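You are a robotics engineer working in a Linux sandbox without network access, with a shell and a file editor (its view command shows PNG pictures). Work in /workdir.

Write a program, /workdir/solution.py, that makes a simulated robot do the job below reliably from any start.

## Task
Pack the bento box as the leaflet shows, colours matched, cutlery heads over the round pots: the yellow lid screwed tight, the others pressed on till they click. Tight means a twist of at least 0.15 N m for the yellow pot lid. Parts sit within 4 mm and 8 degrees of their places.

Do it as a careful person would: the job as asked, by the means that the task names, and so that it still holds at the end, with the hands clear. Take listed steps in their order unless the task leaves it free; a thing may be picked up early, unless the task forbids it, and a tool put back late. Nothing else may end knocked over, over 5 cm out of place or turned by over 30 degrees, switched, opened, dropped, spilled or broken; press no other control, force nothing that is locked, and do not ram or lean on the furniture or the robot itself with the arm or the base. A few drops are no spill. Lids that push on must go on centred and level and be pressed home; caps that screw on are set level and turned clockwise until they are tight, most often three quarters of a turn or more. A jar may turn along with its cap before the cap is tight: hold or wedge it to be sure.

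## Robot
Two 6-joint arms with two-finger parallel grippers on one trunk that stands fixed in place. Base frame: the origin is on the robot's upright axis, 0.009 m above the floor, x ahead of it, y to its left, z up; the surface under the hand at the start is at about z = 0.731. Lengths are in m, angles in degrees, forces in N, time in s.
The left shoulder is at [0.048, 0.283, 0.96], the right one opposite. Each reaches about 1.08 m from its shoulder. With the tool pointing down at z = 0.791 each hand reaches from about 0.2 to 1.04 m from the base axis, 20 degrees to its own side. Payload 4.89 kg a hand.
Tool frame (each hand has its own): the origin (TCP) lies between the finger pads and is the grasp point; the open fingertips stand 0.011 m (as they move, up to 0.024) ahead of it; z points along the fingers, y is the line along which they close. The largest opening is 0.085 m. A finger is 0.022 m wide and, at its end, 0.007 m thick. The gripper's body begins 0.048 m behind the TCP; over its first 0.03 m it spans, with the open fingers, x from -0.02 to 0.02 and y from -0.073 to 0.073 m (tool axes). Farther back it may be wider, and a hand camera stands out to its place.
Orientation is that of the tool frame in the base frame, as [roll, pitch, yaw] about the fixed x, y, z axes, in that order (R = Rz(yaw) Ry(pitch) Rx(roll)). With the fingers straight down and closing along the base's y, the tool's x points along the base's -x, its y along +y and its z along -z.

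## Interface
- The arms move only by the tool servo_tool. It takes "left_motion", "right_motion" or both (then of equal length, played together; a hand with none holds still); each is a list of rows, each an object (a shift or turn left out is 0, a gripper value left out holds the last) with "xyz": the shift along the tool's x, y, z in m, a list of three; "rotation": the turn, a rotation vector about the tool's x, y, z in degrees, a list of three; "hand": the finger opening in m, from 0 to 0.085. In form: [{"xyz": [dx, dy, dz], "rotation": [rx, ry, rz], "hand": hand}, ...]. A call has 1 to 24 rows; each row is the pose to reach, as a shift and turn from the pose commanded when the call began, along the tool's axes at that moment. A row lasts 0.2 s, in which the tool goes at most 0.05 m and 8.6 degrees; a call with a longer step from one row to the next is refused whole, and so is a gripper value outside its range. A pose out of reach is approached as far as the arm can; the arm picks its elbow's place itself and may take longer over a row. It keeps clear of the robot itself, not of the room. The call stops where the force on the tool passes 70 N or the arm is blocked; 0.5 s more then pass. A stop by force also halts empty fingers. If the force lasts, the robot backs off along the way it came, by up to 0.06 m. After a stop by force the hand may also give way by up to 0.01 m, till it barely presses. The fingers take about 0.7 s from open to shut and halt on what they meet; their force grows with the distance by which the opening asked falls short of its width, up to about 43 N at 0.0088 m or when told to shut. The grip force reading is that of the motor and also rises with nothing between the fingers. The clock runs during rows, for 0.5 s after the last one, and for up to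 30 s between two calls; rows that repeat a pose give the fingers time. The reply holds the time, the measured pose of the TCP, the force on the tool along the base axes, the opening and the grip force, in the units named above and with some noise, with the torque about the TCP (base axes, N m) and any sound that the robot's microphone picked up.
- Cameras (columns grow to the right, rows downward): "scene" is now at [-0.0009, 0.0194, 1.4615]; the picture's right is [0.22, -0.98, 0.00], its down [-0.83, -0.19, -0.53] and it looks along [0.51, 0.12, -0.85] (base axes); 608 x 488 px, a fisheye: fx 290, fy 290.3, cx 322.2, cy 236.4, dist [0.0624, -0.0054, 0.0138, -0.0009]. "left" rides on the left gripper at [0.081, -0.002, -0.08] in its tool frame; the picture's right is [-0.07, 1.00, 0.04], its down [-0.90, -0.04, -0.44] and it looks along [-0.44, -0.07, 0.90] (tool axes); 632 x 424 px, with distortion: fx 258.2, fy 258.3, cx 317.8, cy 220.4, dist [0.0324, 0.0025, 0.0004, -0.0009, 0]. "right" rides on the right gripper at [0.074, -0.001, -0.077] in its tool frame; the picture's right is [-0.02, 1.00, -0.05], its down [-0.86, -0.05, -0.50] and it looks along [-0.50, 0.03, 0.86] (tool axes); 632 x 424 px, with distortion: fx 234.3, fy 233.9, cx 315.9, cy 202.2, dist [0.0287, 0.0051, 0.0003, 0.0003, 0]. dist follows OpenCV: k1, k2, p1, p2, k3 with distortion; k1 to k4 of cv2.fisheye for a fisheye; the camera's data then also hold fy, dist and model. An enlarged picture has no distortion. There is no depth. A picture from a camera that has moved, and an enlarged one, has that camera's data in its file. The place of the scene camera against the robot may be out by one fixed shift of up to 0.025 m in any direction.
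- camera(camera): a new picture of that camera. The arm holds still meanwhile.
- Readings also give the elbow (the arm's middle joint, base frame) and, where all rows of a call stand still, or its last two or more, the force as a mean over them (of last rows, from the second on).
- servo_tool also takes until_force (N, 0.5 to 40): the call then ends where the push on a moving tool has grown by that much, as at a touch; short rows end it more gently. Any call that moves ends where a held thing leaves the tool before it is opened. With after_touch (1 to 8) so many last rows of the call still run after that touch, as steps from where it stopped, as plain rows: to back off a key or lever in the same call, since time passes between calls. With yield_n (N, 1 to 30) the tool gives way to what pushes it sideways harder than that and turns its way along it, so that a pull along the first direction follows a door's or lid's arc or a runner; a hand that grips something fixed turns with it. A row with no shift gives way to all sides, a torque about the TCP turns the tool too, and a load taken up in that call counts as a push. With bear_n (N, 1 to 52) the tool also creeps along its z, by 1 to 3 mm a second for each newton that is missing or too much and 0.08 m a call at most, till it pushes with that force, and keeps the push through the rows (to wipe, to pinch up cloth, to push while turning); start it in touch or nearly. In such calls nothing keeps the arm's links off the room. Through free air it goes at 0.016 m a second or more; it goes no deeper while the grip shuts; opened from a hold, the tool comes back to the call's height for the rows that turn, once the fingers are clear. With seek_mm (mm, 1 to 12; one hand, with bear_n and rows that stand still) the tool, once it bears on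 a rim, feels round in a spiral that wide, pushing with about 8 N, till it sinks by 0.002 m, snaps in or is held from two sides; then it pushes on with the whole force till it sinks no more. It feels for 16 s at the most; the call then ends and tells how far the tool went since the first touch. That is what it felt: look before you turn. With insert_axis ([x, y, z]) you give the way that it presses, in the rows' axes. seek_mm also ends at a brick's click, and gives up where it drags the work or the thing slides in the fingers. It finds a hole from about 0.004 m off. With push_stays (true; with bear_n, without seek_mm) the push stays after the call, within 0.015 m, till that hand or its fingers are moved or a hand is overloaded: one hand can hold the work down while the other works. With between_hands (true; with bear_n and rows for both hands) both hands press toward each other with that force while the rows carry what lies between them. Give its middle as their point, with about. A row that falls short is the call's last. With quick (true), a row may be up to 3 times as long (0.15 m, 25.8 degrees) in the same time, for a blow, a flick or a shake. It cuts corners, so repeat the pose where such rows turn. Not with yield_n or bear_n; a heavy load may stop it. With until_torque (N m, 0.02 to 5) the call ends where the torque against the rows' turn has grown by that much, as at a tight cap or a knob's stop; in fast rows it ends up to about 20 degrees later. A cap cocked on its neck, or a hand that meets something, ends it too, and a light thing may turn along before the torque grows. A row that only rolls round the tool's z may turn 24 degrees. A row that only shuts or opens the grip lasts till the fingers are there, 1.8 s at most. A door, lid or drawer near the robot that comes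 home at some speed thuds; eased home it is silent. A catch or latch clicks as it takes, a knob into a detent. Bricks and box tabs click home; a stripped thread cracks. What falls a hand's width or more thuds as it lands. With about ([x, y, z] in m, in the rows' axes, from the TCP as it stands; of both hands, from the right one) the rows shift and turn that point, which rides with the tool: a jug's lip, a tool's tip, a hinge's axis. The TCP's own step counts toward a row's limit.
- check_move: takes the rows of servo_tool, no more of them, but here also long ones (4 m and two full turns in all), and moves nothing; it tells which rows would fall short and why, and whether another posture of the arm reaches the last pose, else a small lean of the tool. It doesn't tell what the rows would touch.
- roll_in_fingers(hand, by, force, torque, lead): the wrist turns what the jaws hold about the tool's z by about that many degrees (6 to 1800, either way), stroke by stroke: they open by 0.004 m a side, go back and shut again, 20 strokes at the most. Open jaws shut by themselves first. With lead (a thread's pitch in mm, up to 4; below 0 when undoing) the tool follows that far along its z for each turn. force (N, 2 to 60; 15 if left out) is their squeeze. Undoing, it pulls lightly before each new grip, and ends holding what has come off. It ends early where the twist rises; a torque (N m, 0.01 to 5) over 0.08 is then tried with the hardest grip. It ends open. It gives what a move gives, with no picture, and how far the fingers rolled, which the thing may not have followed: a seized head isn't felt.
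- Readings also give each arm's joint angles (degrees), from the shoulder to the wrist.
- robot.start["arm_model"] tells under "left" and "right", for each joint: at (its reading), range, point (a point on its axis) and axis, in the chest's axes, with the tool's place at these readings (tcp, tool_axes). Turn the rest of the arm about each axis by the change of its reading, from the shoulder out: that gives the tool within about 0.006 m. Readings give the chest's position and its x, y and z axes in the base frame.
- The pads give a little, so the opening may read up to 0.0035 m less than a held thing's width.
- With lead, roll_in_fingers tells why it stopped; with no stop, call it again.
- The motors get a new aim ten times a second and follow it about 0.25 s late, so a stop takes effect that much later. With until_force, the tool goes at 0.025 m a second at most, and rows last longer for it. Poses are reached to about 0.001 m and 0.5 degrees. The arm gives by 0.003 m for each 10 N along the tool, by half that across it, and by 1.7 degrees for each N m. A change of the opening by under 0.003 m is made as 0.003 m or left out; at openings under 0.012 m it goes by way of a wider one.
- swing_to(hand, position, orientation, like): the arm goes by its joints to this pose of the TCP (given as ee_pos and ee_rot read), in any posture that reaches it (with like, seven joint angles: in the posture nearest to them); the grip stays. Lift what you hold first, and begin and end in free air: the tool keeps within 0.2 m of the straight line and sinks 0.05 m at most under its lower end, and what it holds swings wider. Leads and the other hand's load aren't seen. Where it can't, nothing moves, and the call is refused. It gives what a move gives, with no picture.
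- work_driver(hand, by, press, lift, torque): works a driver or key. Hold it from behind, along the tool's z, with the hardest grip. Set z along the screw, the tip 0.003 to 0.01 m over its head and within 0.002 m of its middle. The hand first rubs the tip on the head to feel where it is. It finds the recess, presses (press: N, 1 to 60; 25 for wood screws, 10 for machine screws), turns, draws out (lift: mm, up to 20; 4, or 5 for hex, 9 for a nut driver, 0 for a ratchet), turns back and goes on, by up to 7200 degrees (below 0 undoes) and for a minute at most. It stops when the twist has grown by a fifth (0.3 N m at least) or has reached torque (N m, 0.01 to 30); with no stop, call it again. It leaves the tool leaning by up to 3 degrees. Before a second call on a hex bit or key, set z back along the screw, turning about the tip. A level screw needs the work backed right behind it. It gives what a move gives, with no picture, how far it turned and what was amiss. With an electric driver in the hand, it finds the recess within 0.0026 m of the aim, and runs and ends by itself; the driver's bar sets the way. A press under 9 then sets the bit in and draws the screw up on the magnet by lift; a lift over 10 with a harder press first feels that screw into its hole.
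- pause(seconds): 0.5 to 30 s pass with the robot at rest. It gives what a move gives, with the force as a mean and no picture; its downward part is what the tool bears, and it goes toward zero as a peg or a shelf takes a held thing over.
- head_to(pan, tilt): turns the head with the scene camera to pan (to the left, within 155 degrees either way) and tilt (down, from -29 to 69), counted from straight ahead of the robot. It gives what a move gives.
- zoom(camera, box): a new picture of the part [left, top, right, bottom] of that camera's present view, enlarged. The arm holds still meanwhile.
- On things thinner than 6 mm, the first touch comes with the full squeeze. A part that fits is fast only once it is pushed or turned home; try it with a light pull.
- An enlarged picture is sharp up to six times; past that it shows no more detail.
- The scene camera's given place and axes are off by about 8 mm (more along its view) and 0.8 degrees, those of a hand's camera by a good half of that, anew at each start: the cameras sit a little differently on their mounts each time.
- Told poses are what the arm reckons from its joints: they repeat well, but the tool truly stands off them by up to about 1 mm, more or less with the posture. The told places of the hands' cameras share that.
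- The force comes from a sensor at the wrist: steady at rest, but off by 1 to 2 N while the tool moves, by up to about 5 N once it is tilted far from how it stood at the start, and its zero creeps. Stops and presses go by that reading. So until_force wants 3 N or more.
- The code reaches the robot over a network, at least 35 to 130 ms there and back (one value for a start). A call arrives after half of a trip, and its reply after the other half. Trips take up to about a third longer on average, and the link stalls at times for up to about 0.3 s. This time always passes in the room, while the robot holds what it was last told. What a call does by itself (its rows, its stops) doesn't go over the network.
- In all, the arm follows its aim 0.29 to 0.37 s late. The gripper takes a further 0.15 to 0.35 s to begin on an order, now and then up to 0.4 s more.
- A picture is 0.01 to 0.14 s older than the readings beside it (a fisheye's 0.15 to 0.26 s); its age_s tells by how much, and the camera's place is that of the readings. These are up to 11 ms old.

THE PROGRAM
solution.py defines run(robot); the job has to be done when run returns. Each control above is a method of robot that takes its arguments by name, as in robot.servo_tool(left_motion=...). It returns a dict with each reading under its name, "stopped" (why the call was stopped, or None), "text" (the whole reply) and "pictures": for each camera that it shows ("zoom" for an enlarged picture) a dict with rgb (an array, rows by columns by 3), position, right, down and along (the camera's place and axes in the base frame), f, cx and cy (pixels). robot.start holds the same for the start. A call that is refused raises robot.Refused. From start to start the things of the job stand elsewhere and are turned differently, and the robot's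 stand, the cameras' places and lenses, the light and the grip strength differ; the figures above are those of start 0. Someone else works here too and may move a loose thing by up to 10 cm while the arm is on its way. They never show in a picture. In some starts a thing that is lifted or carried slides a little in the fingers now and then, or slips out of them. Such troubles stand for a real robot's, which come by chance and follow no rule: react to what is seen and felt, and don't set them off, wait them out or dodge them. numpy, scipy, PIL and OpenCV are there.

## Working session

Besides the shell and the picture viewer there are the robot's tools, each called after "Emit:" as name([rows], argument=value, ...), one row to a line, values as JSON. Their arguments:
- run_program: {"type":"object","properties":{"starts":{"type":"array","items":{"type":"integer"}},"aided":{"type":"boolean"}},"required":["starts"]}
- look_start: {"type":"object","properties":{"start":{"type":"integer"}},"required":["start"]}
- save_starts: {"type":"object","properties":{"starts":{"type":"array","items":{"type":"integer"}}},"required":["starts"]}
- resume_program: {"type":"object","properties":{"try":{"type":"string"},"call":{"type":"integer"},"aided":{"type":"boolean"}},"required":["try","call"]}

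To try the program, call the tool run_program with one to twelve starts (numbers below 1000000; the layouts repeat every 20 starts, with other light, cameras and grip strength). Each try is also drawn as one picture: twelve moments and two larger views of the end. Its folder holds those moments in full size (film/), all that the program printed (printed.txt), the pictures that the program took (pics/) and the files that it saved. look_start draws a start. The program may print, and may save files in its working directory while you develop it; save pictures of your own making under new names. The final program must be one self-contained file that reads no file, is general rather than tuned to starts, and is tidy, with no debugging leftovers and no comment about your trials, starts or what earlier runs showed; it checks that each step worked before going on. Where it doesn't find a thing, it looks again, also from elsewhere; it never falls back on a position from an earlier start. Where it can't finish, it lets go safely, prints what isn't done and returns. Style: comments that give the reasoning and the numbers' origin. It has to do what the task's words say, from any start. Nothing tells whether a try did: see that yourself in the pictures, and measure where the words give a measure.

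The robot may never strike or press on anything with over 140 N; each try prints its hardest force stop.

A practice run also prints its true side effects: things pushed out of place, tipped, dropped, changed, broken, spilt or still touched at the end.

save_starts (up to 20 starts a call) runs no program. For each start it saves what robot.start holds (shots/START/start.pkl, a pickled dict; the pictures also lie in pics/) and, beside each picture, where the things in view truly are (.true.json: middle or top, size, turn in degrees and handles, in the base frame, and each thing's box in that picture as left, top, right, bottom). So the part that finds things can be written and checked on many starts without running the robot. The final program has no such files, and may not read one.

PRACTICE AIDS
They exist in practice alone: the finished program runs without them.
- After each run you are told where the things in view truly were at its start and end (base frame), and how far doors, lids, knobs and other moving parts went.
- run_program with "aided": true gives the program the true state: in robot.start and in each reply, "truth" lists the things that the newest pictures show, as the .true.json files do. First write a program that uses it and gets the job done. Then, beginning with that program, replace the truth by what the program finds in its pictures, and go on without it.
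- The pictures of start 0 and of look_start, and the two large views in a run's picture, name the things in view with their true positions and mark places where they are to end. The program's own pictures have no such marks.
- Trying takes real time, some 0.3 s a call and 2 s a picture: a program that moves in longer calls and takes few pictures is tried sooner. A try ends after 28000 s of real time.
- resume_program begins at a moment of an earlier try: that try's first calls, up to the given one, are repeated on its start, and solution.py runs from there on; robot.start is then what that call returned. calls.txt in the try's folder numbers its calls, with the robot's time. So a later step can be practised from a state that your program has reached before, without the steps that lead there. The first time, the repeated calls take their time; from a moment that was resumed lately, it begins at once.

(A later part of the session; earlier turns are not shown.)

```bash
cd /workdir && cat src/a_shapes.py src/b_vision.py
```

```text
"""Pack the bento box in the leaflet's order.

All parts share one scale factor, so each is described once, in nominal millimetres.  The hand
cameras are calibrated on the box, which also gives that factor and the table's height.  A part
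is found by its colours, and its outline is then fitted to the picture's edges.  The fits leave
about 0.7 mm of play, so the held part and its place are both measured again, by the same camera,
just before it goes in.  Every step is checked by depth, sound or picture.
"""
import re
from itertools import product

import cv2
import numpy as np
from scipy.ndimage import gaussian_filter1d, label, uniform_filter
from scipy.optimize import least_squares
from scipy.spatial.transform import Rotation

MM = 0.001
UP = np.array([0.0, 0.0, 1.0])


class Setback(Exception):
    """A step did not work out; it may be tried again."""


# ------------------------------------------------------------------------------------ poses

def pose_of(position=(0, 0, 0), yaw=0.0):
    """A level frame as a 4 x 4 matrix."""
    return twist(position, (0, 0, np.radians(yaw)))


def twist(shift, turn):
    pose = np.eye(4)
    pose[:3, :3] = cv2.Rodrigues(np.array(turn, float))[0]
    pose[:3, 3] = shift
    return pose


def raised(pose, height):
    return pose_of((0, 0, height)) @ pose


def apply(pose, points):
    return np.asarray(points) @ pose[:3, :3].T + pose[:3, 3]


def unit(vectors):
    return vectors / (np.linalg.norm(vectors, axis=-1, keepdims=True) + 1e-12)


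def wrap(angle, period=360.0):
    return (angle + period / 2) % period - period / 2


def yaw_of(pose):
    """Heading of a frame, taken from its y axis so that it also serves a downward tool."""
    return np.degrees(np.arctan2(-pose[0, 1], pose[1, 1]))


def tilt_of(pose):
    return np.degrees(np.arccos(np.clip(pose[2, 2], -1, 1)))


def turn_between(a, b):
    """Rotation vector from frame a to frame b, in a's axes and degrees."""
    return Rotation.from_matrix(a[:3, :3].T @ b[:3, :3]).as_rotvec(degrees=True)


def apart(a, b):
    """Level distance between two frames."""
    return np.linalg.norm(a[:2, 3] - b[:2, 3])


inverse = np.linalg.inv


# ---------------------------------------------------------------------------------- colours

def contrast(a, b):
    """Ratio of two channels; the offset keeps the grain of dark pixels down."""
    return (a - b) / (a + b + 0.06)


def tealness(r, g, b):
    return (g - r - abs(g - b)) / (g + r + 0.06)


def capped(value, knee):
    """Flatten a cue above the knee, so that a sheen on the part does not pass for its outline."""
    return np.minimum(value, knee + 0.1 * (value - knee))


def whiteness(r, g, b):
    low, high = np.minimum(np.minimum(r, g), b), np.maximum(np.maximum(r, g), b)
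    return low / (high + 0.06) + 0.3 * np.log(low + 0.06)


# An outline is where its cue falls, going outward.  Only the fall counts, so a camera's colour
# cast does not matter, and as the cues are ratios, shadows hardly do.
CUES = {
    'teal': lambda r, g, b: capped(tealness(r, g, b), 0.15),
    'dot': lambda r, g, b: -tealness(r, g, b),
    'blue': lambda r, g, b: capped(2 * contrast(b, g), 0.3),
    'green': lambda r, g, b: capped(contrast(g, np.maximum(r, b)), 0.25),
    'red': lambda r, g, b: capped(contrast(r, g), 0.45),
    'yellow': lambda r, g, b: contrast(np.minimum(r, g), b) + 0.2 * np.log(r + 0.06),
    'warm': lambda r, g, b: contrast(r, b) + contrast(r, g),
    'white': whiteness,
    'print': lambda r, g, b: -np.log(r + g + b + 0.2),
}

# Generous windows that tell the parts apart: middle hue and its half width (degrees), lowest and
# highest saturation, lowest and highest value.
COLOURS = {
    'teal': (176, 22, 0.22, 1, 0.06, 1),
    'blue': (212, 18, 0.18, 1, 0.2, 1),
    'green': (116, 24, 0.35, 1, 0.15, 1),
    'red': (2, 16, 0.45, 1, 0.2, 1),
    'yellow': (49, 13, 0.45, 1, 0.5, 1),
    'orange': (26, 13, 0.5, 1, 0.5, 1),
    'brown': (28, 13, 0.42, 1, 0.12, 0.7),
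    'white': (0, 180, 0, 0.3, 0.4, 1),
    'lettuce': (92, 28, 0.25, 1, 0.15, 1),
    'mince': (24, 26, 0.15, 1, 0.04, 0.6),
    'salsa': (12, 30, 0.35, 1, 0.2, 1),
    'dressing': (40, 15, 0.3, 1, 0.4, 1),
}


def has_colour(hsv, name):
    hue, spread, s_low, s_high, v_low, v_high = COLOURS[name]
    h, s, v = hsv[..., 0], hsv[..., 1], hsv[..., 2]
    return ((abs(wrap(h - hue)) <= spread) & (s >= s_low) & (s <= s_high)
            & (v >= v_low) & (v <= v_high))


# ----------------------------------------------------------------------------------- shapes
# Nominal millimetres, measured in calibrated pictures of the parts.  A part's origin is the
# middle of its underside, x runs along its length and z up.

def rounded(a, b, radius, centre=(0, 0), spacing=4.0):
    """Points and outward normals round a rectangle of half sizes a, b with rounded corners."""
    points, normals = [], []
    corners = np.array([(1, 1), (-1, 1), (-1, -1), (1, -1)]) * (a - radius, b - radius)
    for k, corner in enumerate(corners):
        for t in fractions(radius * np.pi / 2, min(spacing, 3.0)):
            normals.append((np.cos((k + t) * np.pi / 2), np.sin((k + t) * np.pi / 2)))
            points.append(corner + radius * np.array(normals[-1]))
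        side = corners[(k + 1) % 4] - corner
        for t in fractions(np.linalg.norm(side), spacing):
            normals.append((np.cos((k + 1) * np.pi / 2), np.sin((k + 1) * np.pi / 2)))
            points.append(corner + t * side + radius * np.array(normals[-1]))
    return np.array(points) + centre, np.array(normals)


def fractions(length, spacing):
    """Even sample places along a stretch; short ones get six so that a part's ends count."""
    count = max(6, round(length / spacing)) if length > 3.5 else int(length > 1.5)
    return (np.arange(count) + 0.5) / max(count, 1)


def oval(a, b, centre, span=180):
    angles = np.radians(np.linspace(-span, span, 33)[1:])
    circle = np.c_[np.cos(angles), np.sin(angles)]
    return circle * (a, b) + centre, unit(circle * (b, a))


def polyline(corners, centre=(0, 0)):
    """Points and outward normals along corners that run anticlockwise."""
    corners = np.array(corners, float) + centre
    pairs = [(p + t * (q - p), unit(q - p)[::-1] * (1, -1))
             for p, q in zip(corners, corners[1:]) for t in fractions(np.linalg.norm(q - p), 5.0)]
    return tuple(np.array(column) for column in zip(*pairs))


def hollow(outline):
    return outline[0], -outline[1]


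def edge_rows(cue, points, face_a, face_b, out, fillet):
    """Edge samples: place, normals of the two faces that meet there, way out, fillet, cue."""
    count = len(points)
    vectors = [np.broadcast_to(v, (count, 3)) for v in (points, face_a, face_b, out)]
    return np.c_[np.hstack(vectors), np.full(count, fillet), np.full(count, list(CUES).index(cue))]


def rim(cue, outline, z, facing=1, fillet=0.0):
    """The edge between an upright wall and a top (facing 1) or an underside (-1)."""
    points, normals = (np.c_[v, np.zeros(len(v))] for v in outline)
    out = normals + facing * UP
    return edge_rows(cue, points + z * UP - fillet * out, normals, facing * UP, out, fillet)


def slab(cue, outline, bottom, top, fillet=0.0):
    return np.vstack([rim(cue, outline, top, 1, fillet), rim(cue, outline, bottom, -1, fillet)])


def marking(cue, outline, z):
    """A flat outline: a knife edge, which is seen from anywhere above."""
    points, normals = (np.c_[v, np.zeros(len(v))] for v in outline)
    return edge_rows(cue, points + z * UP, 0.01 * normals + UP, 0.01 * normals - UP, normals, 0)


def uprights(cue, a, b, bottom, top, fillet):
    """The four upright edges of a block."""
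    heights = np.outer(bottom + (top - bottom) * fractions(top - bottom, 4.0), UP)
    return np.vstack([edge_rows(cue, heights + (i * (a - fillet), j * (b - fillet), 0),
                                (i, 0, 0), (0, j, 0), (i, j, 0), fillet)
                      for i in (-1, 1) for j in (-1, 1)])


def patch(colour, xs, ys, z):
    """Places that have to show a colour."""
    return colour, np.array([(x, y, z) for x in xs for y in ys], float)


class Shape:
    """half: half length and half width; symmetry: the turn that changes nothing (0: any)."""

    def __init__(self, half, corner, height, symmetry, edges, patches):
        self.half, self.height, self.symmetry = np.array(half, float), height, symmetry
        self.corner, self.patches = corner, patches
        self.footprint = np.vstack([rounded(*half, corner)[0], np.array(
            [(1, 1), (-1, 1), (-1, -1), (1, -1)]) * (self.half - 0.3 * corner)])
        self.hull = np.vstack([np.c_[self.footprint, np.full(len(self.footprint), z)]
                               for z in (0, height)])
        self.rows = rows = np.vstack(edges)
        self.points, self.face_a, self.face_b, self.out = np.split(rows[:, :12], 4, axis=1)
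        self.fillet, self.cue = rows[:, 12], rows[:, 13].astype(int)
        self.along = unit(np.cross(self.face_a, self.face_b))
        self.side = np.c_[self.out[:, :2], -self.out[:, :2]].argmax(1)

    def without_foot(self):
        """The shape as it shows in the box, where seats and guides hide its lower edge."""
        return Shape(self.half, self.corner, self.height, self.symmetry,
                     [self.rows[self.out[:, 2] >= 0]], self.patches)

    def outline(self, eye, every=slice(None)):
        """Edge places, their outward directions, and which of them are contours from the eye."""
        view = unit(np.asarray(eye)[..., None, :] - self.points[every])
        a, b = (view * self.face_a[every]).sum(-1), (view * self.face_b[every]).sum(-1)
        across = np.cross(self.along[every], view)
        end_on = (across ** 2).sum(-1) < 0.2 ** 2
        across = unit(across * (across * self.out[every]).sum(-1, keepdims=True))
        return self.points[every] + self.fillet[every, None] * across, across, (a * b < 0) & ~end_on


BOX_HALF, BOX_HEIGHT, FLOOR = (113.5, 86.5), 70.5, 4.0
SEATS = {'green': (-59, 43), 'brown': (-59, -43), 'red': (59, 43), 'yellow': (59, -43)}
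LANES = {'fork': 14, 'spoon': -14}      # across the rest, with the heads toward +x
REST_TOP = 7.3
TINES = [(25, -6), (38, -11), (48, -11), (75, -10.3), (75, -8.3), (48, -7.2), (48, -5.0),
         (75, -4.1), (75, -2.1), (48, -1.1)]
FORK_HEAD = TINES + [(x, -y) for x, y in TINES[::-1]]


def box_shape(with_dots):
    edges = [slab('teal', rounded(*BOX_HALF, 14.5), 0, BOX_HEIGHT)]
    if with_dots:
        edges += [marking('dot', oval(11, 11, seat), FLOOR + 0.3) for seat in SEATS.values()]
    return Shape(BOX_HALF, 14.5, BOX_HEIGHT, 360 if with_dots else 180, edges,
                 [patch('teal', (-105, 105), (-78, -40, 40, 78), BOX_HEIGHT - 3)])


def container_shape(food, a, b, corner):
    """A white cup with walls 2 mm thick that narrows by 1.5 mm a side toward its foot."""
    edges = [rim('white', rounded(a, b, corner), 38),
             rim('white', hollow(rounded(a - 2, b - 2, corner - 2)), 38),
             rim('white', rounded(a - 1.5, b - 1.5, corner - 1.5), 0, -1)]
    return Shape((a, b), corner, 38, 0 if a == b else 180, edges,
                 [patch(food, np.linspace(-a / 2, a / 2, 5), (-b / 3, 0, b / 3), 34)])


def lid_shape(colour, cue, a, b, corner):
    return Shape((a, b), corner, 11, 0 if a == b else 180,
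                 [rim(cue, rounded(a, b, corner), 11, 1, 0.5),
                  rim(cue, rounded(a, b, corner), 0, -1)],
                 [patch(colour, np.linspace(-a, a, 5) * 0.6, (-0.6 * b, 0, 0.6 * b), 11)])


def cutlery_shape(head, head_z):
    return Shape((75, 12.5), 2, 9, 360,
                 [slab('warm', polyline([(23, 6), (-74.7, 6), (-74.7, -6), (23, -6)]), 0, 9, 2),
                  marking('warm', head, head_z)],
                 [patch('orange', range(-65, 20, 12), (0,), 7),
                  patch('orange', (40, 45), (-6, 0, 6), head_z)])


def ice_pack_shape():
    """A rounded block with a pair of ribs on each side: the dividers' inner slots."""
    ribs = np.array([(x, side * y) for x in (-5.7, 5.7) for side in (-1, 1) for y in (8.5, 9.5, 10.5)])
    return Shape((81.5, 7.1), 2.5, 44, 180,
                 [slab('blue', rounded(81.5, 7.1, 2.5), 0, 44, 2.5),
                  uprights('blue', 81.5, 7.1, 3, 41, 2.5),
                  rim('blue', (ribs, np.sign(ribs) * (1, 0)), 42)],
                 [patch('blue', range(-70, 71, 20), (0,), 42)])


def divider_shape():
    sides = [polyline([(47, 2), (-47, 2)]), polyline([(-47, -2), (47, -2)])]
    ends = np.array([(i * 50.5, y) for i in (-1, 1) for y in np.linspace(-0.8, 0.8, 8)])
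    return Shape((50.5, 2), 0.5, 44, 180,
                 [rim('white', side, 44, 1, 0.5) for side in sides]
                 + [slab('white', (ends, np.sign(ends) * (1, 0)), 0, 44, 4),
                    uprights('white', 50.5, 2, 4, 40, 0.5)],
                 [patch('white', range(-40, 41, 20), (0,), z) for z in (42, 34)])


EMPTY_BOX, BOX = box_shape(True), box_shape(False)
SHAPES = {
    'ice pack': ice_pack_shape(),
    'divider': divider_shape(),
    'lettuce tub': container_shape('lettuce', 37.6, 23.9, 12),
    'mince tub': container_shape('mince', 37.6, 23.9, 12),
    'salsa pot': container_shape('salsa', 22.7, 22.7, 22.7),
    'dressing pot': container_shape('dressing', 18.8, 18.8, 18.8),
    'green lid': lid_shape('green', 'green', 41.5, 27.5, 15.6),
    'brown lid': lid_shape('brown', 'warm', 41.5, 27.5, 15.6),
    'red lid': lid_shape('red', 'red', 26.5, 26.5, 26.5),
    'yellow lid': lid_shape('yellow', 'yellow', 22.5, 22.5, 22.5),
    'cutlery rest': Shape((108, 27), 1.5, 14, 360,
                          [slab('white', rounded(108, 27, 1.5), 0, REST_TOP, 1.5),
                           marking('print', oval(24, 12.5, (51, LANES['spoon'])), REST_TOP),
                           marking('print', polyline(FORK_HEAD, (0, LANES['fork'])), REST_TOP)]
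                          + [marking('print', polyline(side, (0, y)), REST_TOP)
                             for y in LANES.values()
                             for side in ([(0, 6), (-55, 6)], [(-55, -6), (0, -6)])],
                          [patch('white', (-98, -88, 88, 98), (-17, 0, 17), REST_TOP)]),
    'spoon': cutlery_shape(oval(24, 12.5, (51, 0), 145), 6.7),
    'fork': cutlery_shape(polyline(FORK_HEAD), 2.5),
    'box lid': Shape((117.5, 90.5), 18.3, 11, 180,
                     [slab('teal', rounded(117.4, 90.4, 18.4), 0, 10),
                      rim('white', rounded(50, 8, 2), 34.3, 1, 2.5)],
                     [patch('teal', (-95, -70, 70, 95), (-70, 0, 70), 10),
                      patch('white', range(-40, 41, 20), (0,), 34)]),
}


# ---------------------------------------------------------------------------------- pictures

def tip_reach(opening):
    """How far the fingertips stand ahead of the TCP: they swing on links 57.5 mm long, from
    11 mm when open to 24 mm when shut."""
    return np.sqrt(0.0575 ** 2 - (opening / 2 - 0.0055) ** 2) - 0.033


def gripper_blocks(opening):
    """The gripper as blocks (x, y and z ranges in the tool frame): pads, their backs, the
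    knuckles 38 mm above the tips, the links, the palm and the camera."""
    inner, tip = opening / 2, tip_reach(opening)
    finger = [((-0.011, 0.011), (inner, inner + 0.007), (tip - 0.038, tip)),
              ((-0.008, 0.008), (inner, inner + 0.014), (tip - 0.038, tip - 0.006)),
              ((-0.015, 0.015), (inner + 0.001, inner + 0.036), (tip - 0.06, tip - 0.038)),
              ((-0.02, 0.02), (min(inner, 0.01), 0.073), (-0.08, tip - 0.06))]
    mirrored = [(x, (-y[1], -y[0]), z) for x, y, z in finger]
    return finger + mirrored + [((-0.02, 0.02), (-0.04, 0.04), (-0.08, -0.048)),
                                ((-0.06, 0.105), (-0.04, 0.04), (-0.12, -0.072))]


def sample(image, pixels):
    flat = np.ascontiguousarray(pixels, np.float32).reshape(-1, pixels.shape[-2], 2)
    parts = [cv2.remap(image, flat[k:k + 30000], None, cv2.INTER_LINEAR)
             for k in range(0, len(flat), 30000)]      # remap takes under 2 ** 15 rows
    return np.concatenate(parts).reshape(pixels.shape[:-1] + image.shape[2:])


class Picture:
    """An enlarged, and so undistorted, picture.  camera.error corrects the told camera pose."""

    def __init__(self, data, camera):
        self.rgb = data['rgb'].astype(np.float32) / 255
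        self.smooth = cv2.GaussianBlur(self.rgb, (0, 0), 1.0)
        self.f, self.centre = data['f'], np.array([data['cx'], data['cy']])
        self.told, self.camera = told_pose(data), camera
        self.clear = np.zeros(self.rgb.shape[:2], np.uint8)
        self.clear[3:-3, 3:-3] = 1

    @property
    def pose(self):
        return self.told @ self.camera.error

    def pixels(self, points):
        """Where points given in the camera's frame are seen."""
        return self.f * points[..., :2] / np.maximum(points[..., 2:], 0.004) + self.centre

    def project(self, points):
        return self.pixels(apply(inverse(self.pose), points))

    def shows(self, pixels):
        return sample(self.clear, pixels) > 0

    def hide(self, points):
        """Leave out of all fits what lies behind the hull of these points."""
        hull = cv2.convexHull(np.clip(self.project(points), -20000, 20000).astype(np.int32))
        cv2.fillConvexPoly(self.clear, hull, 0)

    def coloured(self, pixels, colour):
        rgb = sample(self.smooth, pixels)
        hsv = cv2.cvtColor(rgb.reshape(-1, 1, 3), cv2.COLOR_RGB2HSV).reshape(rgb.shape)
        return has_colour(hsv, colour)


def told_pose(data):
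    pose = pose_of(data['position'])
    pose[:3, :3] = Rotation.from_matrix(
        np.c_[data['right'], data['down'], data['along']]).as_matrix()
    return pose


def cue_values(rgb, cues):
    """Each edge sample's own cue; the samples run along the first axis."""
    values = np.zeros(rgb.shape[:-1], np.float32)
    for index, cue in enumerate(CUES.values()):
        if (cues == index).any():
            values[cues == index] = cue(*np.moveaxis(rgb[cues == index], -1, 0))
    return values


# ------------------------------------------------------------------------------- edge fitting

def find_edges(picture, pixels, normals, cues, reach):
    """Along each normal, the offset in pixels of the edge where the cue falls, or NaN."""
    steps = np.arange(-np.ceil(reach) - 3, np.ceil(reach) + 3.1, 0.5)
    line = pixels[:, None] + steps[:, None] * normals[:, None]
    aside = (normals[:, ::-1] * (1.2, -1.2))[:, None]
    profile = sum(sample(picture.rgb, line + k * aside) for k in (-1, 0, 1)) / 3
    profile = gaussian_filter1d(profile, 1.0, axis=1)
    value, clear = cue_values(profile, cues), picture.shows(line)
    fall = ((value[:, :-6] - value[:, 6:]) * (clear[:, :-6] & clear[:, 6:]))[:, 3:-3]
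    best = (np.sqrt(np.maximum(fall, 0)) * (1 - 0.4 * abs(steps[6:-6]) / reach)).argmax(1)
    rows = np.arange(len(pixels))
    # The cue is not linear in the colours, so the edge's exact place is the middle of the
    # colour change itself.
    change = np.diff(profile[rows[:, None], best[:, None] + np.arange(1, 12)], axis=1)
    weight = np.maximum((change * change.sum(1, keepdims=True)).sum(2), 0) ** 2 + 1e-20
    offset = steps[best + 6] + (weight * np.arange(-2.25, 2.5, 0.5)).sum(1) / weight.sum(1)
    return np.where(fall[rows, best] > 0.05, offset, np.nan)


class Matches:
    """A shape's contour points paired with the edges found near them in one picture."""

    def __init__(self, shape, picture, to_camera, reach):
        points, across, contour = shape.outline(inverse(to_camera)[:3, 3])
        pixels = picture.pixels(apply(to_camera, points))
        seen = contour & picture.shows(pixels)
        self.picture, self.expected = picture, shape.side[seen]
        points, pixels = points[seen], pixels[seen]
        along = picture.pixels(apply(to_camera, points + shape.along[seen])) - pixels
        outward = picture.pixels(apply(to_camera, points + across[seen])) - pixels
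        normals = unit(along[:, ::-1] * (1, -1))
        per_mm = (normals * outward).sum(1)
        normals, per_mm = normals * np.sign(per_mm)[:, None], abs(per_mm)
        offset = np.zeros(0)
        if seen.any():
            offset = find_edges(picture, pixels, normals, shape.cue[seen],
                                max(2.0, reach * np.median(per_mm)))
        found = np.isfinite(offset)
        self.sides, self.points = self.expected[found], points[found]
        self.normals, self.per_mm = normals[found], per_mm[found]
        self.edges = pixels[found] + offset[found, None] * self.normals

    def misses(self, to_camera):
        """Distances to the edges in mm (a pixel counts as 0.6 mm at the most)."""
        pixels = self.picture.pixels(apply(to_camera, self.points))
        return ((pixels - self.edges) * self.normals).sum(1) / np.maximum(self.per_mm, 1.7)


def fit_edges(shape, pictures, to_camera, spread, reach):
    """Fit the numbers x in to_camera(x, picture), each known beforehand to within its spread.

    The search narrows from reach (mm) down to 1 mm.  Returns x and the support: the share of the
    contour in view that then lies on an edge, with a short end worth as much as a long side.
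    """
    # The last unknown is a swelling of the whole outline, as blur and bloom cause it.
    spread = np.append(spread, 0.15)
    x = np.zeros(len(spread))

    def misses(x):
        *numbers, swelling = x * spread
        return swelling + np.concatenate([m.misses(to_camera(np.array(numbers), m.picture))
                                          for m in matches])

    for width in [reach] + [w for w in (8.0, 5.0, 3.0, 1.8) if w < reach] + [1.0, 1.0]:
        matches = [Matches(shape, p, to_camera((x * spread)[:-1], p), width) for p in pictures]
        for _ in range(5):
            miss = misses(x)
            if len(miss) < 8:
                return (x * spread)[:-1], 0.0
            slope = np.array([misses(x + 1e-3 * e) - miss for e in np.eye(len(x))]).T / 1e-3
            weight = 1 / (1 + (miss / (0.35 * width)) ** 2) ** 2
            # Neighbouring edge points err alike: a picture counts as 40 points good to 0.15 mm.
            weight *= min(1, 40 * len(pictures) / len(miss)) / (0.15 * width) ** 2
            x -= np.linalg.solve((slope.T * weight) @ slope + np.eye(len(x)),
                                 (slope.T * weight) @ miss + x)
    hits = np.concatenate([m.sides for m in matches])[abs(misses(x)) < 0.45]
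    expected = np.bincount(np.concatenate([m.expected for m in matches]))
    worth = np.minimum(expected, max(8, expected.sum() / 7))
    return (x * spread)[:-1], (worth[hits] / expected[hits]).sum() / worth.sum()


def sized(pose, scale):
    """The map from a shape's nominal millimetres to metres."""
    return pose @ np.diag([scale * MM] * 3 + [1])


def fit_pose(shape, scale, pictures, pose, shift, turn, reach=5.0, pivot=None):
    """Refine a pose that is known to within shift (mm) and turn (degrees) in a pivot's axes."""
    pivot = pose if pivot is None else pivot
    from_pivot = inverse(pivot) @ pose
    views = {picture: inverse(picture.pose) @ pivot for picture in pictures}
    model = sized(from_pivot, scale)
    x, support = fit_edges(shape, pictures, lambda x, p: views[p] @ twist(x[:3], x[3:]) @ model,
                           np.r_[np.multiply(shift, MM), np.radians(turn)], reach)
    return pivot @ twist(x[:3], x[3:]) @ from_pivot, support


def fit_standing(shape, scale, pictures, pose, reach=5.0, rise=0.3):
    """Refine the pose of a thing that stands level at a known height."""
    return fit_pose(shape, scale, pictures, pose, (8, 8, rise),
                    (0, 0, 8 if shape.symmetry else 0), reach)


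def colour_match(shape, scale, picture, pose):
    """The share of the shape's worst patch that shows its colour."""
    shares = []
    for colour, points in shape.patches:
        pixels = picture.project(apply(sized(pose, scale), points))
        seen = picture.shows(pixels)
        shares.append((picture.coloured(pixels, colour) & seen).sum()
                      / max(seen.sum(), 0.5 * len(points)))
    return min(shares)


def contour_match(shape, scale, picture, poses, gap, samples):
    """For each pose, how clearly the cue falls from gap mm inside the contour to gap outside."""
    every = np.linspace(0, len(shape.points) - 1, samples).astype(int)
    to_camera = inverse(picture.pose) @ sized(poses, scale)
    points, across, contour = shape.outline(inverse(to_camera)[:, :3, 3], every)
    values, seen = [], contour
    for shift in (-min(gap, 0.6 * shape.half[1]), gap):
        pixels = picture.pixels((points + shift * across) @ to_camera[:, :3, :3].transpose(0, 2, 1)
                                + to_camera[:, None, :3, 3])
        seen = seen & picture.shows(pixels)
        values.append(cue_values(sample(picture.smooth, pixels).swapaxes(0, 1), shape.cue[every]).T)
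    fall = np.clip((values[0] - values[1]) / 0.25, 0, 1) * seen
    return fall.sum(1) / np.maximum(seen.sum(1), 0.7 * contour.sum(1) + 1)


def coloured_poses(shape, scale, picture, region, z, step):
    """Those of a grid of standing poses at which most of each patch shows its colour."""
    pad = int(np.linalg.norm(shape.half) * scale / step) + 1
    grid = np.meshgrid(*(np.arange(low - pad * step * MM, high + pad * step * MM, step * MM)
                         for low, high in region), indexing='ij')
    places = np.dstack([*grid, np.full(grid[0].shape, z)])
    maps = []
    for colour, points in shape.patches:
        pixels = picture.project(places + points[0, 2] * scale * MM * UP)
        seen = picture.shows(pixels)
        maps.append(np.array([picture.coloured(pixels, colour) & seen, seen], np.uint8))
    places = places[pad:-pad, pad:-pad]
    rows, columns = places.shape[:2]
    turns = max(1, round(np.radians(shape.symmetry) * shape.half[0] / (1.3 * step)))
    poses = []
    for turn in (pose_of(yaw=k * shape.symmetry / turns) for k in range(turns)):
        chosen = np.ones((rows, columns), bool)
        for (_, points), marks in zip(shape.patches, maps):
            cells = np.rint(apply(turn, points)[:, :2] * scale / step).astype(int) + pad
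            hits, views = sum(marks[:, i:i + rows, j:j + columns] for i, j in cells)
            chosen &= (hits > 0.7 * views) & (views > 0.45 * len(cells))
        poses.append(np.tile(turn, (chosen.sum(), 1, 1)))
        poses[-1][:, :3, 3] = places[chosen]
    return np.concatenate(poses)


def search(shape, scale, picture, region, z, step=4.0, rise=0.3, count=4):
    """Where a shape stands at height z within region (x and y ranges), as (quality, pose), best
    first.  A grid of poses is thinned by colour, then by contour, and the best are fitted."""
    poses = coloured_poses(shape, scale, picture, region, z, step)
    if not len(poses):
        return []
    for samples in (18, 70):
        scores = np.concatenate([
            contour_match(shape, scale, picture, poses[k:k + 2000], 0.7 * step, samples)
            for k in range(0, len(poses), 2000)])
        best = np.argsort(-scores)[:2000]
        poses, scores = poses[best], scores[best]
    found = []
    while len(found) < count and scores.max() > 0.15:
        guess = poses[scores.argmax()]
        near = np.linalg.norm(poses[:, :2, 3] - guess[:2, 3], axis=1) < 4 * step * MM
        if shape.symmetry == 360:
            near &= poses[:, :2, 0] @ guess[:2, 0] > 0
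        scores[near] = 0
        pose, support = fit_standing(shape, scale, [picture], guess, 1.3 * step, rise)
        found.append((support * colour_match(shape, scale, picture, pose), pose))
    return sorted(found, key=lambda entry: -entry[0])
```

```bash
cd /workdir && cat src/c_hands.py src/d_scene.py
```

```text
# --------------------------------------------------------------------------- cameras and hands

DOWNWARD = np.diag([-1.0, 1.0, -1.0, 1.0])     # the tool at yaw 0: its camera on the robot's side
WRIST_RANGE = 168.0     # the last joint turns 175 degrees either way
CREEP = 2 * MM          # per row: at 10 mm/s a touch stops the arm before the force builds up
LANDING = np.array([0.8 * MM] * 3 + [0.45] * 3)    # it moves in steps of 1 mm and 0.5 degrees
TOUCH = 4.0             # N; the reading is off by up to 2 N while the tool moves


def tool_pose(position, yaw):
    return pose_of(position, yaw) @ DOWNWARD


class Camera:
    def __init__(self, robot, name):
        self.robot, self.name = robot, name
        self.lens = robot.start['pictures'][name]
        self.error = np.eye(4)

    def enlarge(self, told, points):
        """A picture of the part of the view that holds the points; with None, of all of it."""
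        lens = self.lens
        size = np.array(lens['rgb'].shape[1::-1])
        low, high = np.zeros(2), size
        if points is not None:
            rays = apply(inverse(told @ self.error), points)
            rays = np.clip(rays / np.maximum(rays[:, 2:], 0.01), (-2, -2, 1), (2, 2, 1))
            matrix = np.array([[lens['f'], 0, lens['cx']],
                               [0, lens.get('fy', lens['f']), lens['cy']], [0, 0, 1]], float)
            model = cv2.fisheye if lens.get('model') == 'fisheye' else cv2
            pixels = model.projectPoints(rays[None], np.zeros(3), np.zeros(3), matrix,
                                         np.array(lens.get('dist', [0] * 4), float))[0]
            low = np.clip(pixels.reshape(-1, 2).min(0), 0, size - 60)
            high = np.clip(pixels.reshape(-1, 2).max(0), low + 60, size)
        reply = self.robot.zoom(camera=self.name, box=[int(v) for v in (*low, *high)])
        return Picture(reply['pictures']['zoom'], self)


class Hand:
    """One arm.  pose is the measured pose of its tool, aim the commanded one."""

    def __init__(self, robot, side):
        self.robot, self.side, self.sign = robot, side, 1 if side == 'left' else -1
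        self.camera = Camera(robot, side)
        self.shoulder = np.array(robot.start['arm_model'][side]['point'][0][:2])
        self.clicks, self.holding, self.aim = 0, None, np.eye(4)
        self.read(robot.start)
        self.aim = self.pose
        self.mount = inverse(self.pose) @ told_pose(self.camera.lens)

    def read(self, reply):
        self.pose = pose_of(reply[f'{self.side}_ee_pos'])
        self.pose[:3, :3] = Rotation.from_euler('xyz', reply[f'{self.side}_ee_rot'],
                                                degrees=True).as_matrix()
        self.force = np.array(reply[f'{self.side}_wrist_force'])
        self.torque = np.array(reply[f'{self.side}_wrist_torque'])
        self.opening = reply[f'{self.side}_gripper_width']
        self.stopped = reply['stopped']
        self.clicks += bool(re.search('heard:.*(click|snap)', reply['text']))
        # The arm lands anywhere within LANDING of its aim.  Chasing that would double the error,
        # so only a larger miss is taken in full as a change of the aim.
        miss = np.r_[apply(inverse(self.aim), self.position), turn_between(self.aim, self.pose)]
        miss *= np.where(abs(miss) > LANDING, 1, 0.2)
        self.aim = self.aim @ twist(miss[:3], np.radians(miss[3:]))

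    @property
    def position(self):
        return self.pose[:3, 3]

    def heading(self, position):
        """The yaw at which the wrist joint is in its middle; the hand hangs 0.134 m inward of
        the arm's plane."""
        x, y = position[:2] - self.shoulder
        return np.degrees(np.arctan2(y, x) + self.sign * np.arcsin(min(1, 0.134 / np.hypot(x, y))))

    def wrist(self, pose):
        return wrap(yaw_of(pose) - self.heading(pose[:3, 3]))

    def reaches(self, position):
        """With the tool down the arm spans 0.25 to 0.92 m from its shoulder's upright axis."""
        return 0.255 < np.linalg.norm(position[:2] - self.shoulder) < 0.88

    def send(self, rows, **options):
        self.read(self.robot.servo_tool(**{f'{self.side}_motion': rows}, **options))
        if self.holding and 'left the tool' in (self.stopped or ''):
            raise Setback(f'the {self.holding} slipped in the fingers')

    def follow(self, poses, opening=None, **options):
        """Play poses as rows.  Returns whether the arm got through without a stop."""
        for first in range(0, len(poses), 24):
            rows = [{'xyz': apply(inverse(self.aim), pose[:3, 3]).tolist(),
                     'rotation': turn_between(self.aim, pose).tolist()}
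                    for pose in poses[first:first + 24]]
            self.aim = poses[first + len(rows) - 1]
            if opening is not None:
                rows[0]['hand'] = float(np.clip(opening, 0, 0.085))
            self.send(rows, **options)
            if self.stopped:
                return False
        return True

    def line(self, start, end, step):
        """Poses from start to end, turning the way that the wrist joint allows."""
        yaws = [self.heading(pose[:3, 3]) + self.wrist(pose) for pose in (start, end)]
        leans = [turn_between(tool_pose((0, 0, 0), yaw), pose)
                 for yaw, pose in zip(yaws, (start, end))]
        turn = abs(yaws[1] - yaws[0]) + np.linalg.norm(leans[1] - leans[0])
        shift = end[:3, 3] - start[:3, 3]
        # 7 degrees a row keep the 24 rows of a call under half a turn.
        count = int(np.ceil(max(1, np.linalg.norm(shift) / step, turn / 7)))
        return [tool_pose(start[:3, 3] + t * shift, yaws[0] + t * (yaws[1] - yaws[0]))
                @ twist((0, 0, 0), np.radians(leans[0] + t * (leans[1] - leans[0])))
                for t in np.arange(1, count + 1) / count]

    def move(self, *waypoints, step=0.035, opening=None):
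        """Through free air; the last pose is repeated so that the arm is at rest afterwards."""
        poses = [pose for start, end in zip((self.aim, *waypoints), waypoints)
                 for pose in self.line(start, end, step)]
        while not self.follow(poses + poses[-1:], opening):
            # A thing that both fingertips merely leant on also counts as held, and as lost.
            if 'left the tool' not in self.stopped:
                raise Setback(f'the {self.side} hand was stopped on its way')
            poses = poses[np.argmin([np.linalg.norm(pose - self.aim) for pose in poses]):]

    def feel(self, goal, force=TOUCH, step=CREEP):
        """Creep toward the goal.  Returns whether something was met."""
        return not self.follow(self.line(self.aim, goal, step), until_force=force)

    def rise(self, by, step=0.015):
        self.move(raised(self.aim, by), step=step)

    def travel(self, goal, height, opening=None):
        """Up to the height, across, and down to the goal."""
        over = [raised(pose, max(0, height - pose[2, 3])) for pose in (self.aim, goal)]
        self.move(*over, goal, opening=opening)

    def fingers(self, opening):
        self.send([{'hand': float(np.clip(opening, 0, 0.085))}] * 2)

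    def bear(self, force, rows=8, **options):
        self.send([{'xyz': [0, 0, 0]}] * rows, bear_n=force, **options)

    def screw(self, angle, force, torque):
        """Turn clockwise while bearing down.  Returns whether the twist grew by the torque."""
        self.bear(force, 4)
        self.send([{'rotation': [0, 0, turn]} for turn in range(6, angle + 1, 6)],
                  bear_n=force, until_torque=torque)
        return 'torque' in (self.stopped or '')

    def relax(self):
        """Take the load off the arm, which gives by 0.3 mm a newton along the tool and by half
        that across it."""
        load = self.pose[:3, :3].T @ self.force
        if np.linalg.norm(load) > 3:
            self.send([{'xyz': (load * (0.15, 0.15, 0.3) * MM * t).tolist()} for t in (0.5, 1, 1)])

    def lift_off(self):
        self.relax()
        self.rise(0.015)

    def look(self, points=None, margin=0.3 * MM, cover=None):
        """A picture with the fingers masked, and cover, the hull of what they hold.  margin allows
        for the camera's unknown place."""
        picture = self.camera.enlarge(self.pose @ self.mount, points)
        for block in gripper_blocks(self.opening)[:-1]:
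            x, y, z = np.add(block, (-margin, margin))
            picture.hide(apply(self.pose, [(i, j, k) for i in x for j in y for k in z]))
        if cover is not None:
            picture.hide(apply(self.pose, cover))
        return picture


# ------------------------------------------------------------------------------ the work place

NOMINAL_TABLE = 0.735       # about where the task puts the table; measured before any grasp
WORK_AREA = ((0.22, 0.95), (-0.72, 0.66))
FOUND = 0.5                 # a search's quality from which a part counts as found
LIKELY = 0.4                # ... and from which it is worth a close look
LEAN = twist((0, 0, 0), (0, np.radians(30), 0))     # of the leaflet, about its foot line
DOTS = Shape(BOX_HALF, 14.5, BOX_HEIGHT, 360,
             [marking('dot', oval(11, 11, seat), FLOOR + 0.3) for seat in SEATS.values()],
             [patch('teal', (-78, -40, 40, 78), (-43, 0, 43), FLOOR)]
             + [patch(colour, *np.add.outer(SEATS[colour], (-3, 3)), FLOOR)
                for colour in ('green', 'red')])


def around(pose, distance):
    return [(middle - distance, middle + distance) for middle in pose[:2, 3]]


class Workplace:
    """What is known of the table: its height, the scale, the box and the loose parts."""

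    def __init__(self, robot):
        self.robot = robot
        self.hands = [Hand(robot, 'left'), Hand(robot, 'right')]
        self.head = Camera(robot, 'scene')
        self.table, self.scale, self.box = NOMINAL_TABLE, 1.0, None
        self.loose = []         # (name, pose) of the parts that lie on the table
        self.leaflet, self.leaflet_half = pose_of((2, 0, 0)), 0.0     # out of the way until seen

    @property
    def mm(self):
        """One nominal millimetre in metres."""
        return self.scale * MM

    @property
    def clear_height(self):
        """TCP height at which the shut fingertips pass 20 mm over the box, the tallest part."""
        return self.table + BOX_HEIGHT * self.mm + 0.045

    def hull(self, shape, pose, margin=0.0):
        grown = shape.hull + margin * np.sign(shape.hull) * (1, 1, 0)
        return apply(sized(pose, self.scale), grown)

    def park(self, hand):
        """Out of the other arm's way and of the head camera's view."""
        goal = tool_pose((0.45, 0.42 * hand.sign, 1.05), 0)
        if np.linalg.norm(hand.position - goal[:3, 3]) > 0.02:
            hand.travel(goal, self.clear_height + 0.03)

    def make_room_for(self, hand):
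        for other in self.hands:
            if other is not hand:
                self.park(other)

    def head_pictures(self):
        """The work area in overlapping enlargements of about a pixel to the millimetre."""
        for hand in self.hands:
            self.park(hand)
        xs, (y_low, y_high) = WORK_AREA
        return [self.head.enlarge(told_pose(self.head.lens),
                                  [(x, middle + y, self.table) for x in xs for y in (-0.3, 0.3)])
                for middle in np.linspace(y_low + 0.3, y_high - 0.3, 3)]

    def teal_spots(self, pictures):
        """Middles of the large teal areas (the box and its lid), those without a handle first."""
        (x_low, x_high), (y_low, y_high) = WORK_AREA
        grid = np.mgrid[x_low:x_high:0.005, y_low:y_high:0.005]
        places = np.dstack([*grid, np.full(grid[0].shape, self.table + 0.035)])
        teal, white = (sum(p.coloured(p.project(places), colour) for p in pictures) > 0
                       for colour in ('teal', 'white'))
        share = cv2.GaussianBlur(teal - 3.0 * white, (0, 0), 8)
        spots = []
        while len(spots) < 3 and share.max() > 0.3:
            spots.append(places.reshape(-1, 3)[share.argmax()])
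            share[np.linalg.norm(places - spots[-1], axis=2) < 0.16] = 0
        return spots

    def spot_dots(self, hand, middle, yaw, height, aside):
        """Look into the empty box from a given side.  Returns the picture and the box's pose and
        scale that explain its dots, or None."""
        over = pose_of((*middle[:2], self.table + height), yaw)
        hand.travel(over @ pose_of((0.01, aside, 0)) @ DOWNWARD, self.clear_height, opening=0.085)
        picture = hand.look(apply(pose_of((*middle[:2], self.table + 0.06), yaw),
                                  [(x, y, 0) for x in (-0.12, 0.13) for y in (-0.13, 0.13)]), 7 * MM)
        found = [(quality, pose, scale) for scale in (0.94, 1.0, 1.06)
                 for quality, pose in search(DOTS, scale, picture, around(over, 0.12), self.table,
                                             step=6.0, rise=15.0, count=1)]
        quality, pose, scale = max(found, key=lambda entry: entry[0], default=(0, None, None))
        return (picture, pose, scale) if quality > FOUND else None

    def calibrate(self, hand, middle):
        """Find how the hand's camera really sits, with the box's pose and the scale.

        Turning the wrist shows the camera's offset from the tool's axis, shifting it gives the
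        scale, and a touch on the box's floor gives the offset along the axis.
        """
        self.make_room_for(hand)
        views = []
        for yaw, height, aside in ((0, 0.24, 0), (0, 0.2, 0.08), (0, 0.2, -0.08),
                                   (-100, 0.19, 0), (0, 0.14, 0), (100, 0.19, 0)):
            if yaw > 0:     # the last view then shows that the box has stood still meanwhile
                floor = self.touch_floor(hand, views[-1][1])
            view = self.spot_dots(hand, middle, yaw, height, aside)
            if view is None and not views:
                raise Setback('the box is not where it seemed to be')
            if view:
                views.append(view)
                middle = view[1][:3, 3]
        pictures = [view[0] for view in views]
        guess = pose_of((*middle[:2], self.table), yaw_of(views[-1][1]))
        dots = np.array([(*seat, FLOOR) for seat in SEATS.values()])
        seen = np.array([p.project(apply(sized(pose, scale), dots)) for p, pose, scale in views])
        # The camera's error (5 mm and half a degree), the box's pose, the scale.
        spread = np.array([0.005] * 3 + [0.01] * 3 + [0.03, 0.03, 0.02, 0.1, 0.1])

        def to_camera(x, picture):
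            return (inverse(picture.told @ twist(x[:3], x[3:6]))
                    @ sized(guess @ twist(x[6:9], (0, 0, x[9])), 1 + x[10]))

        def misses(x):
            pixels = [p.pixels(apply(to_camera(x, p), dots)) for p in pictures]
            return np.r_[(pixels - seen).ravel(), x / spread]

        rough = least_squares(misses, np.zeros(11), x_scale=spread)
        fine, support = fit_edges(EMPTY_BOX, pictures, lambda x, p: to_camera(rough.x + x, p),
                                  spread, 3.0)
        if len(views) < 5 or abs(rough.fun).max() > 5 or support < 0.6:
            raise Setback('the views of the box do not agree')
        x = rough.x + fine
        box, scale = guess @ twist(x[6:9], (0, 0, x[9])), 1 + x[10]
        rise = floor - FLOOR * scale * MM - box[2, 3]
        along_tool = inverse(hand.mount) @ pose_of((0, 0, -rise)) @ hand.mount
        hand.camera.error = along_tool @ twist(x[:3], x[3:6])
        self.box, self.scale = raised(box, rise), scale
        self.table = self.box[2, 3]
        return scale

    def touch_floor(self, hand, box):
        """The height of the box's floor, felt where the seats leave the most of it free.  Of two
        touches the lower counts, in case one should meet a seat's ring."""
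        heights = []
        for aside in (0.008, 0.02):
            above = tool_pose((*apply(box, (aside, 0, 0))[:2], self.clear_height + 0.02),
                              wrap(yaw_of(box) + 90, 180))
            hand.move(above, opening=0.02)
            met = hand.feel(raised(above, -0.08), step=5 * MM)
            if met or hand.feel(raised(above, -0.14), 3.0, 1.5 * MM):
                heights.append(hand.position[2] - tip_reach(0.02))
            hand.move(above)
        if not heights or abs(min(heights) - box[2, 3]) > 0.035:
            raise Setback("the box's floor was not felt")
        return min(heights)

    def box_guesses(self):
        """Where the box may be: where it was, where the head sees teal, or anywhere ahead."""
        if self.box is not None:
            yield self.box[:3, 3]
        for count in (1, 2, 3):
            yield from self.teal_spots(self.head_pictures())[:count]
        yield from (np.array((x, y, 0)) for x in (0.5, 0.66) for y in (0, 0.2, -0.2))

    def set_up(self):
        scales = []
        for hand in self.hands:
            for middle in self.box_guesses():
                try:
                    scales.append(self.calibrate(hand, middle))
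                    break
                except Setback as setback:
                    print(f'{setback}; looking again')
            else:
                raise Setback('the empty box was not found')
        self.scale = np.mean(scales)
        pictures = self.head_pictures()
        self.calibrate_head()
        self.spot_leaflet()
        self.survey(pictures, SHAPES)

    def calibrate_head(self):
        """The head camera's shift follows from where it sees the box."""
        told = told_pose(self.head.lens)
        picture = self.head.enlarge(told, self.hull(BOX, self.box, 60))
        for quality, seen in search(BOX, self.scale, picture, around(self.box, 0.07), self.table,
                                    step=8.0, rise=15.0)[:1]:
            if quality > FOUND:
                self.head.error = inverse(told) @ pose_of(self.box[:3, 3] - seen[:3, 3]) @ told

    def spot_leaflet(self):
        """The hands have to keep off the leaflet, the largest white area behind the box.
        Notes the middle of its foot line and its half width."""
        picture = self.head.enlarge(told_pose(self.head.lens),
                                    [(x, y, self.table) for x in (0.6, 1.15) for y in (-0.55, 0.55)])
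        grid = np.mgrid[0.6:1.15:0.003, -0.55:0.55:0.003]
        places = np.dstack([*grid, np.full(grid[0].shape, self.table)])
        white = picture.coloured(picture.project(places), 'white')
        areas = label(uniform_filter(1.0 * white, (25, 5)) > 0.5)[0]    # without thin lines and print
        white = areas == 1 + np.bincount(areas.ravel(), minlength=2)[1:].argmax()
        front = places[white & (white.cumsum(0) == 1)]
        if not 0.35 < 0.003 * len(front) < 0.8:
            return      # unseen, it is still felt: the hands go down on guard
        # Parts may hide stretches of the foot: the line with the most points on it is taken.
        foot = max((pose_of(point, yaw) for point in front[::5] for yaw in range(-25, 26)),
                   key=lambda line: (abs(apply(inverse(line), front)[:, 0]) < 0.003).sum())
        eye, behind = (apply(inverse(foot @ LEAN), v) for v in (picture.pose[:3, 3], places[white]))
        across = eye[1] + (behind[:, 1] - eye[1]) * eye[0] / (eye[0] - behind[:, 0])
        low, high = np.percentile(across, (10, 90))
        self.leaflet = foot @ pose_of((0, (low + high) / 2, 0))
        self.leaflet_half = (high - low) / 2 / 0.8

    def leaflet_gap(self, points):
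        """How far the points keep off the leaflet's stand, less what the head may be out by."""
        x, y, _ = apply(inverse(self.leaflet @ LEAN), points).T
        return np.maximum(-x, abs(y) - self.leaflet_half).min() - 0.005

    def spot_box(self, pictures):
        """Find the box anew after it has been moved."""
        found = [entry for picture in pictures for entry in search(
            BOX, self.scale, picture, around(self.box, 0.14), self.table, step=6.0)]
        quality, pose = max(found, key=lambda entry: entry[0], default=(0, None))
        if quality > FOUND:
            self.note_box(pose)
        return quality > FOUND

    def note_box(self, pose):
        """Its outline is the same both ways round; the way that the dots showed is kept."""
        self.box = pose_of((*pose[:2, 3], self.table),
                           yaw_of(self.box) + wrap(yaw_of(pose) - yaw_of(self.box), 180))

    def stand_height(self, name):
        """The dividers stand 5.5 mm up, in the slots of their rack."""
        return self.table + (5.5 * self.mm if name == 'divider' else 0)

    def survey(self, pictures, names):
        """Note where the named parts are seen; each place goes to the shape that fits it best."""
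        found = sorted(((quality, name, pose) for name in names for picture in pictures
                        for quality, pose in search(SHAPES[name], self.scale, picture, WORK_AREA,
                                                    self.stand_height(name), rise=8.0)
                        if quality > LIKELY), key=lambda entry: -entry[0])
        self.loose = [entry for entry in self.loose if entry[0] not in names]
        for _, name, pose in found:
            if (sum(other == name for other, _ in self.loose) < (2 if name == 'divider' else 1)
                    and all(apart(pose, place) > 0.022 for _, place in self.loose)):
                self.loose.append((name, raised(pose, self.stand_height(name) - pose[2, 3])))
```

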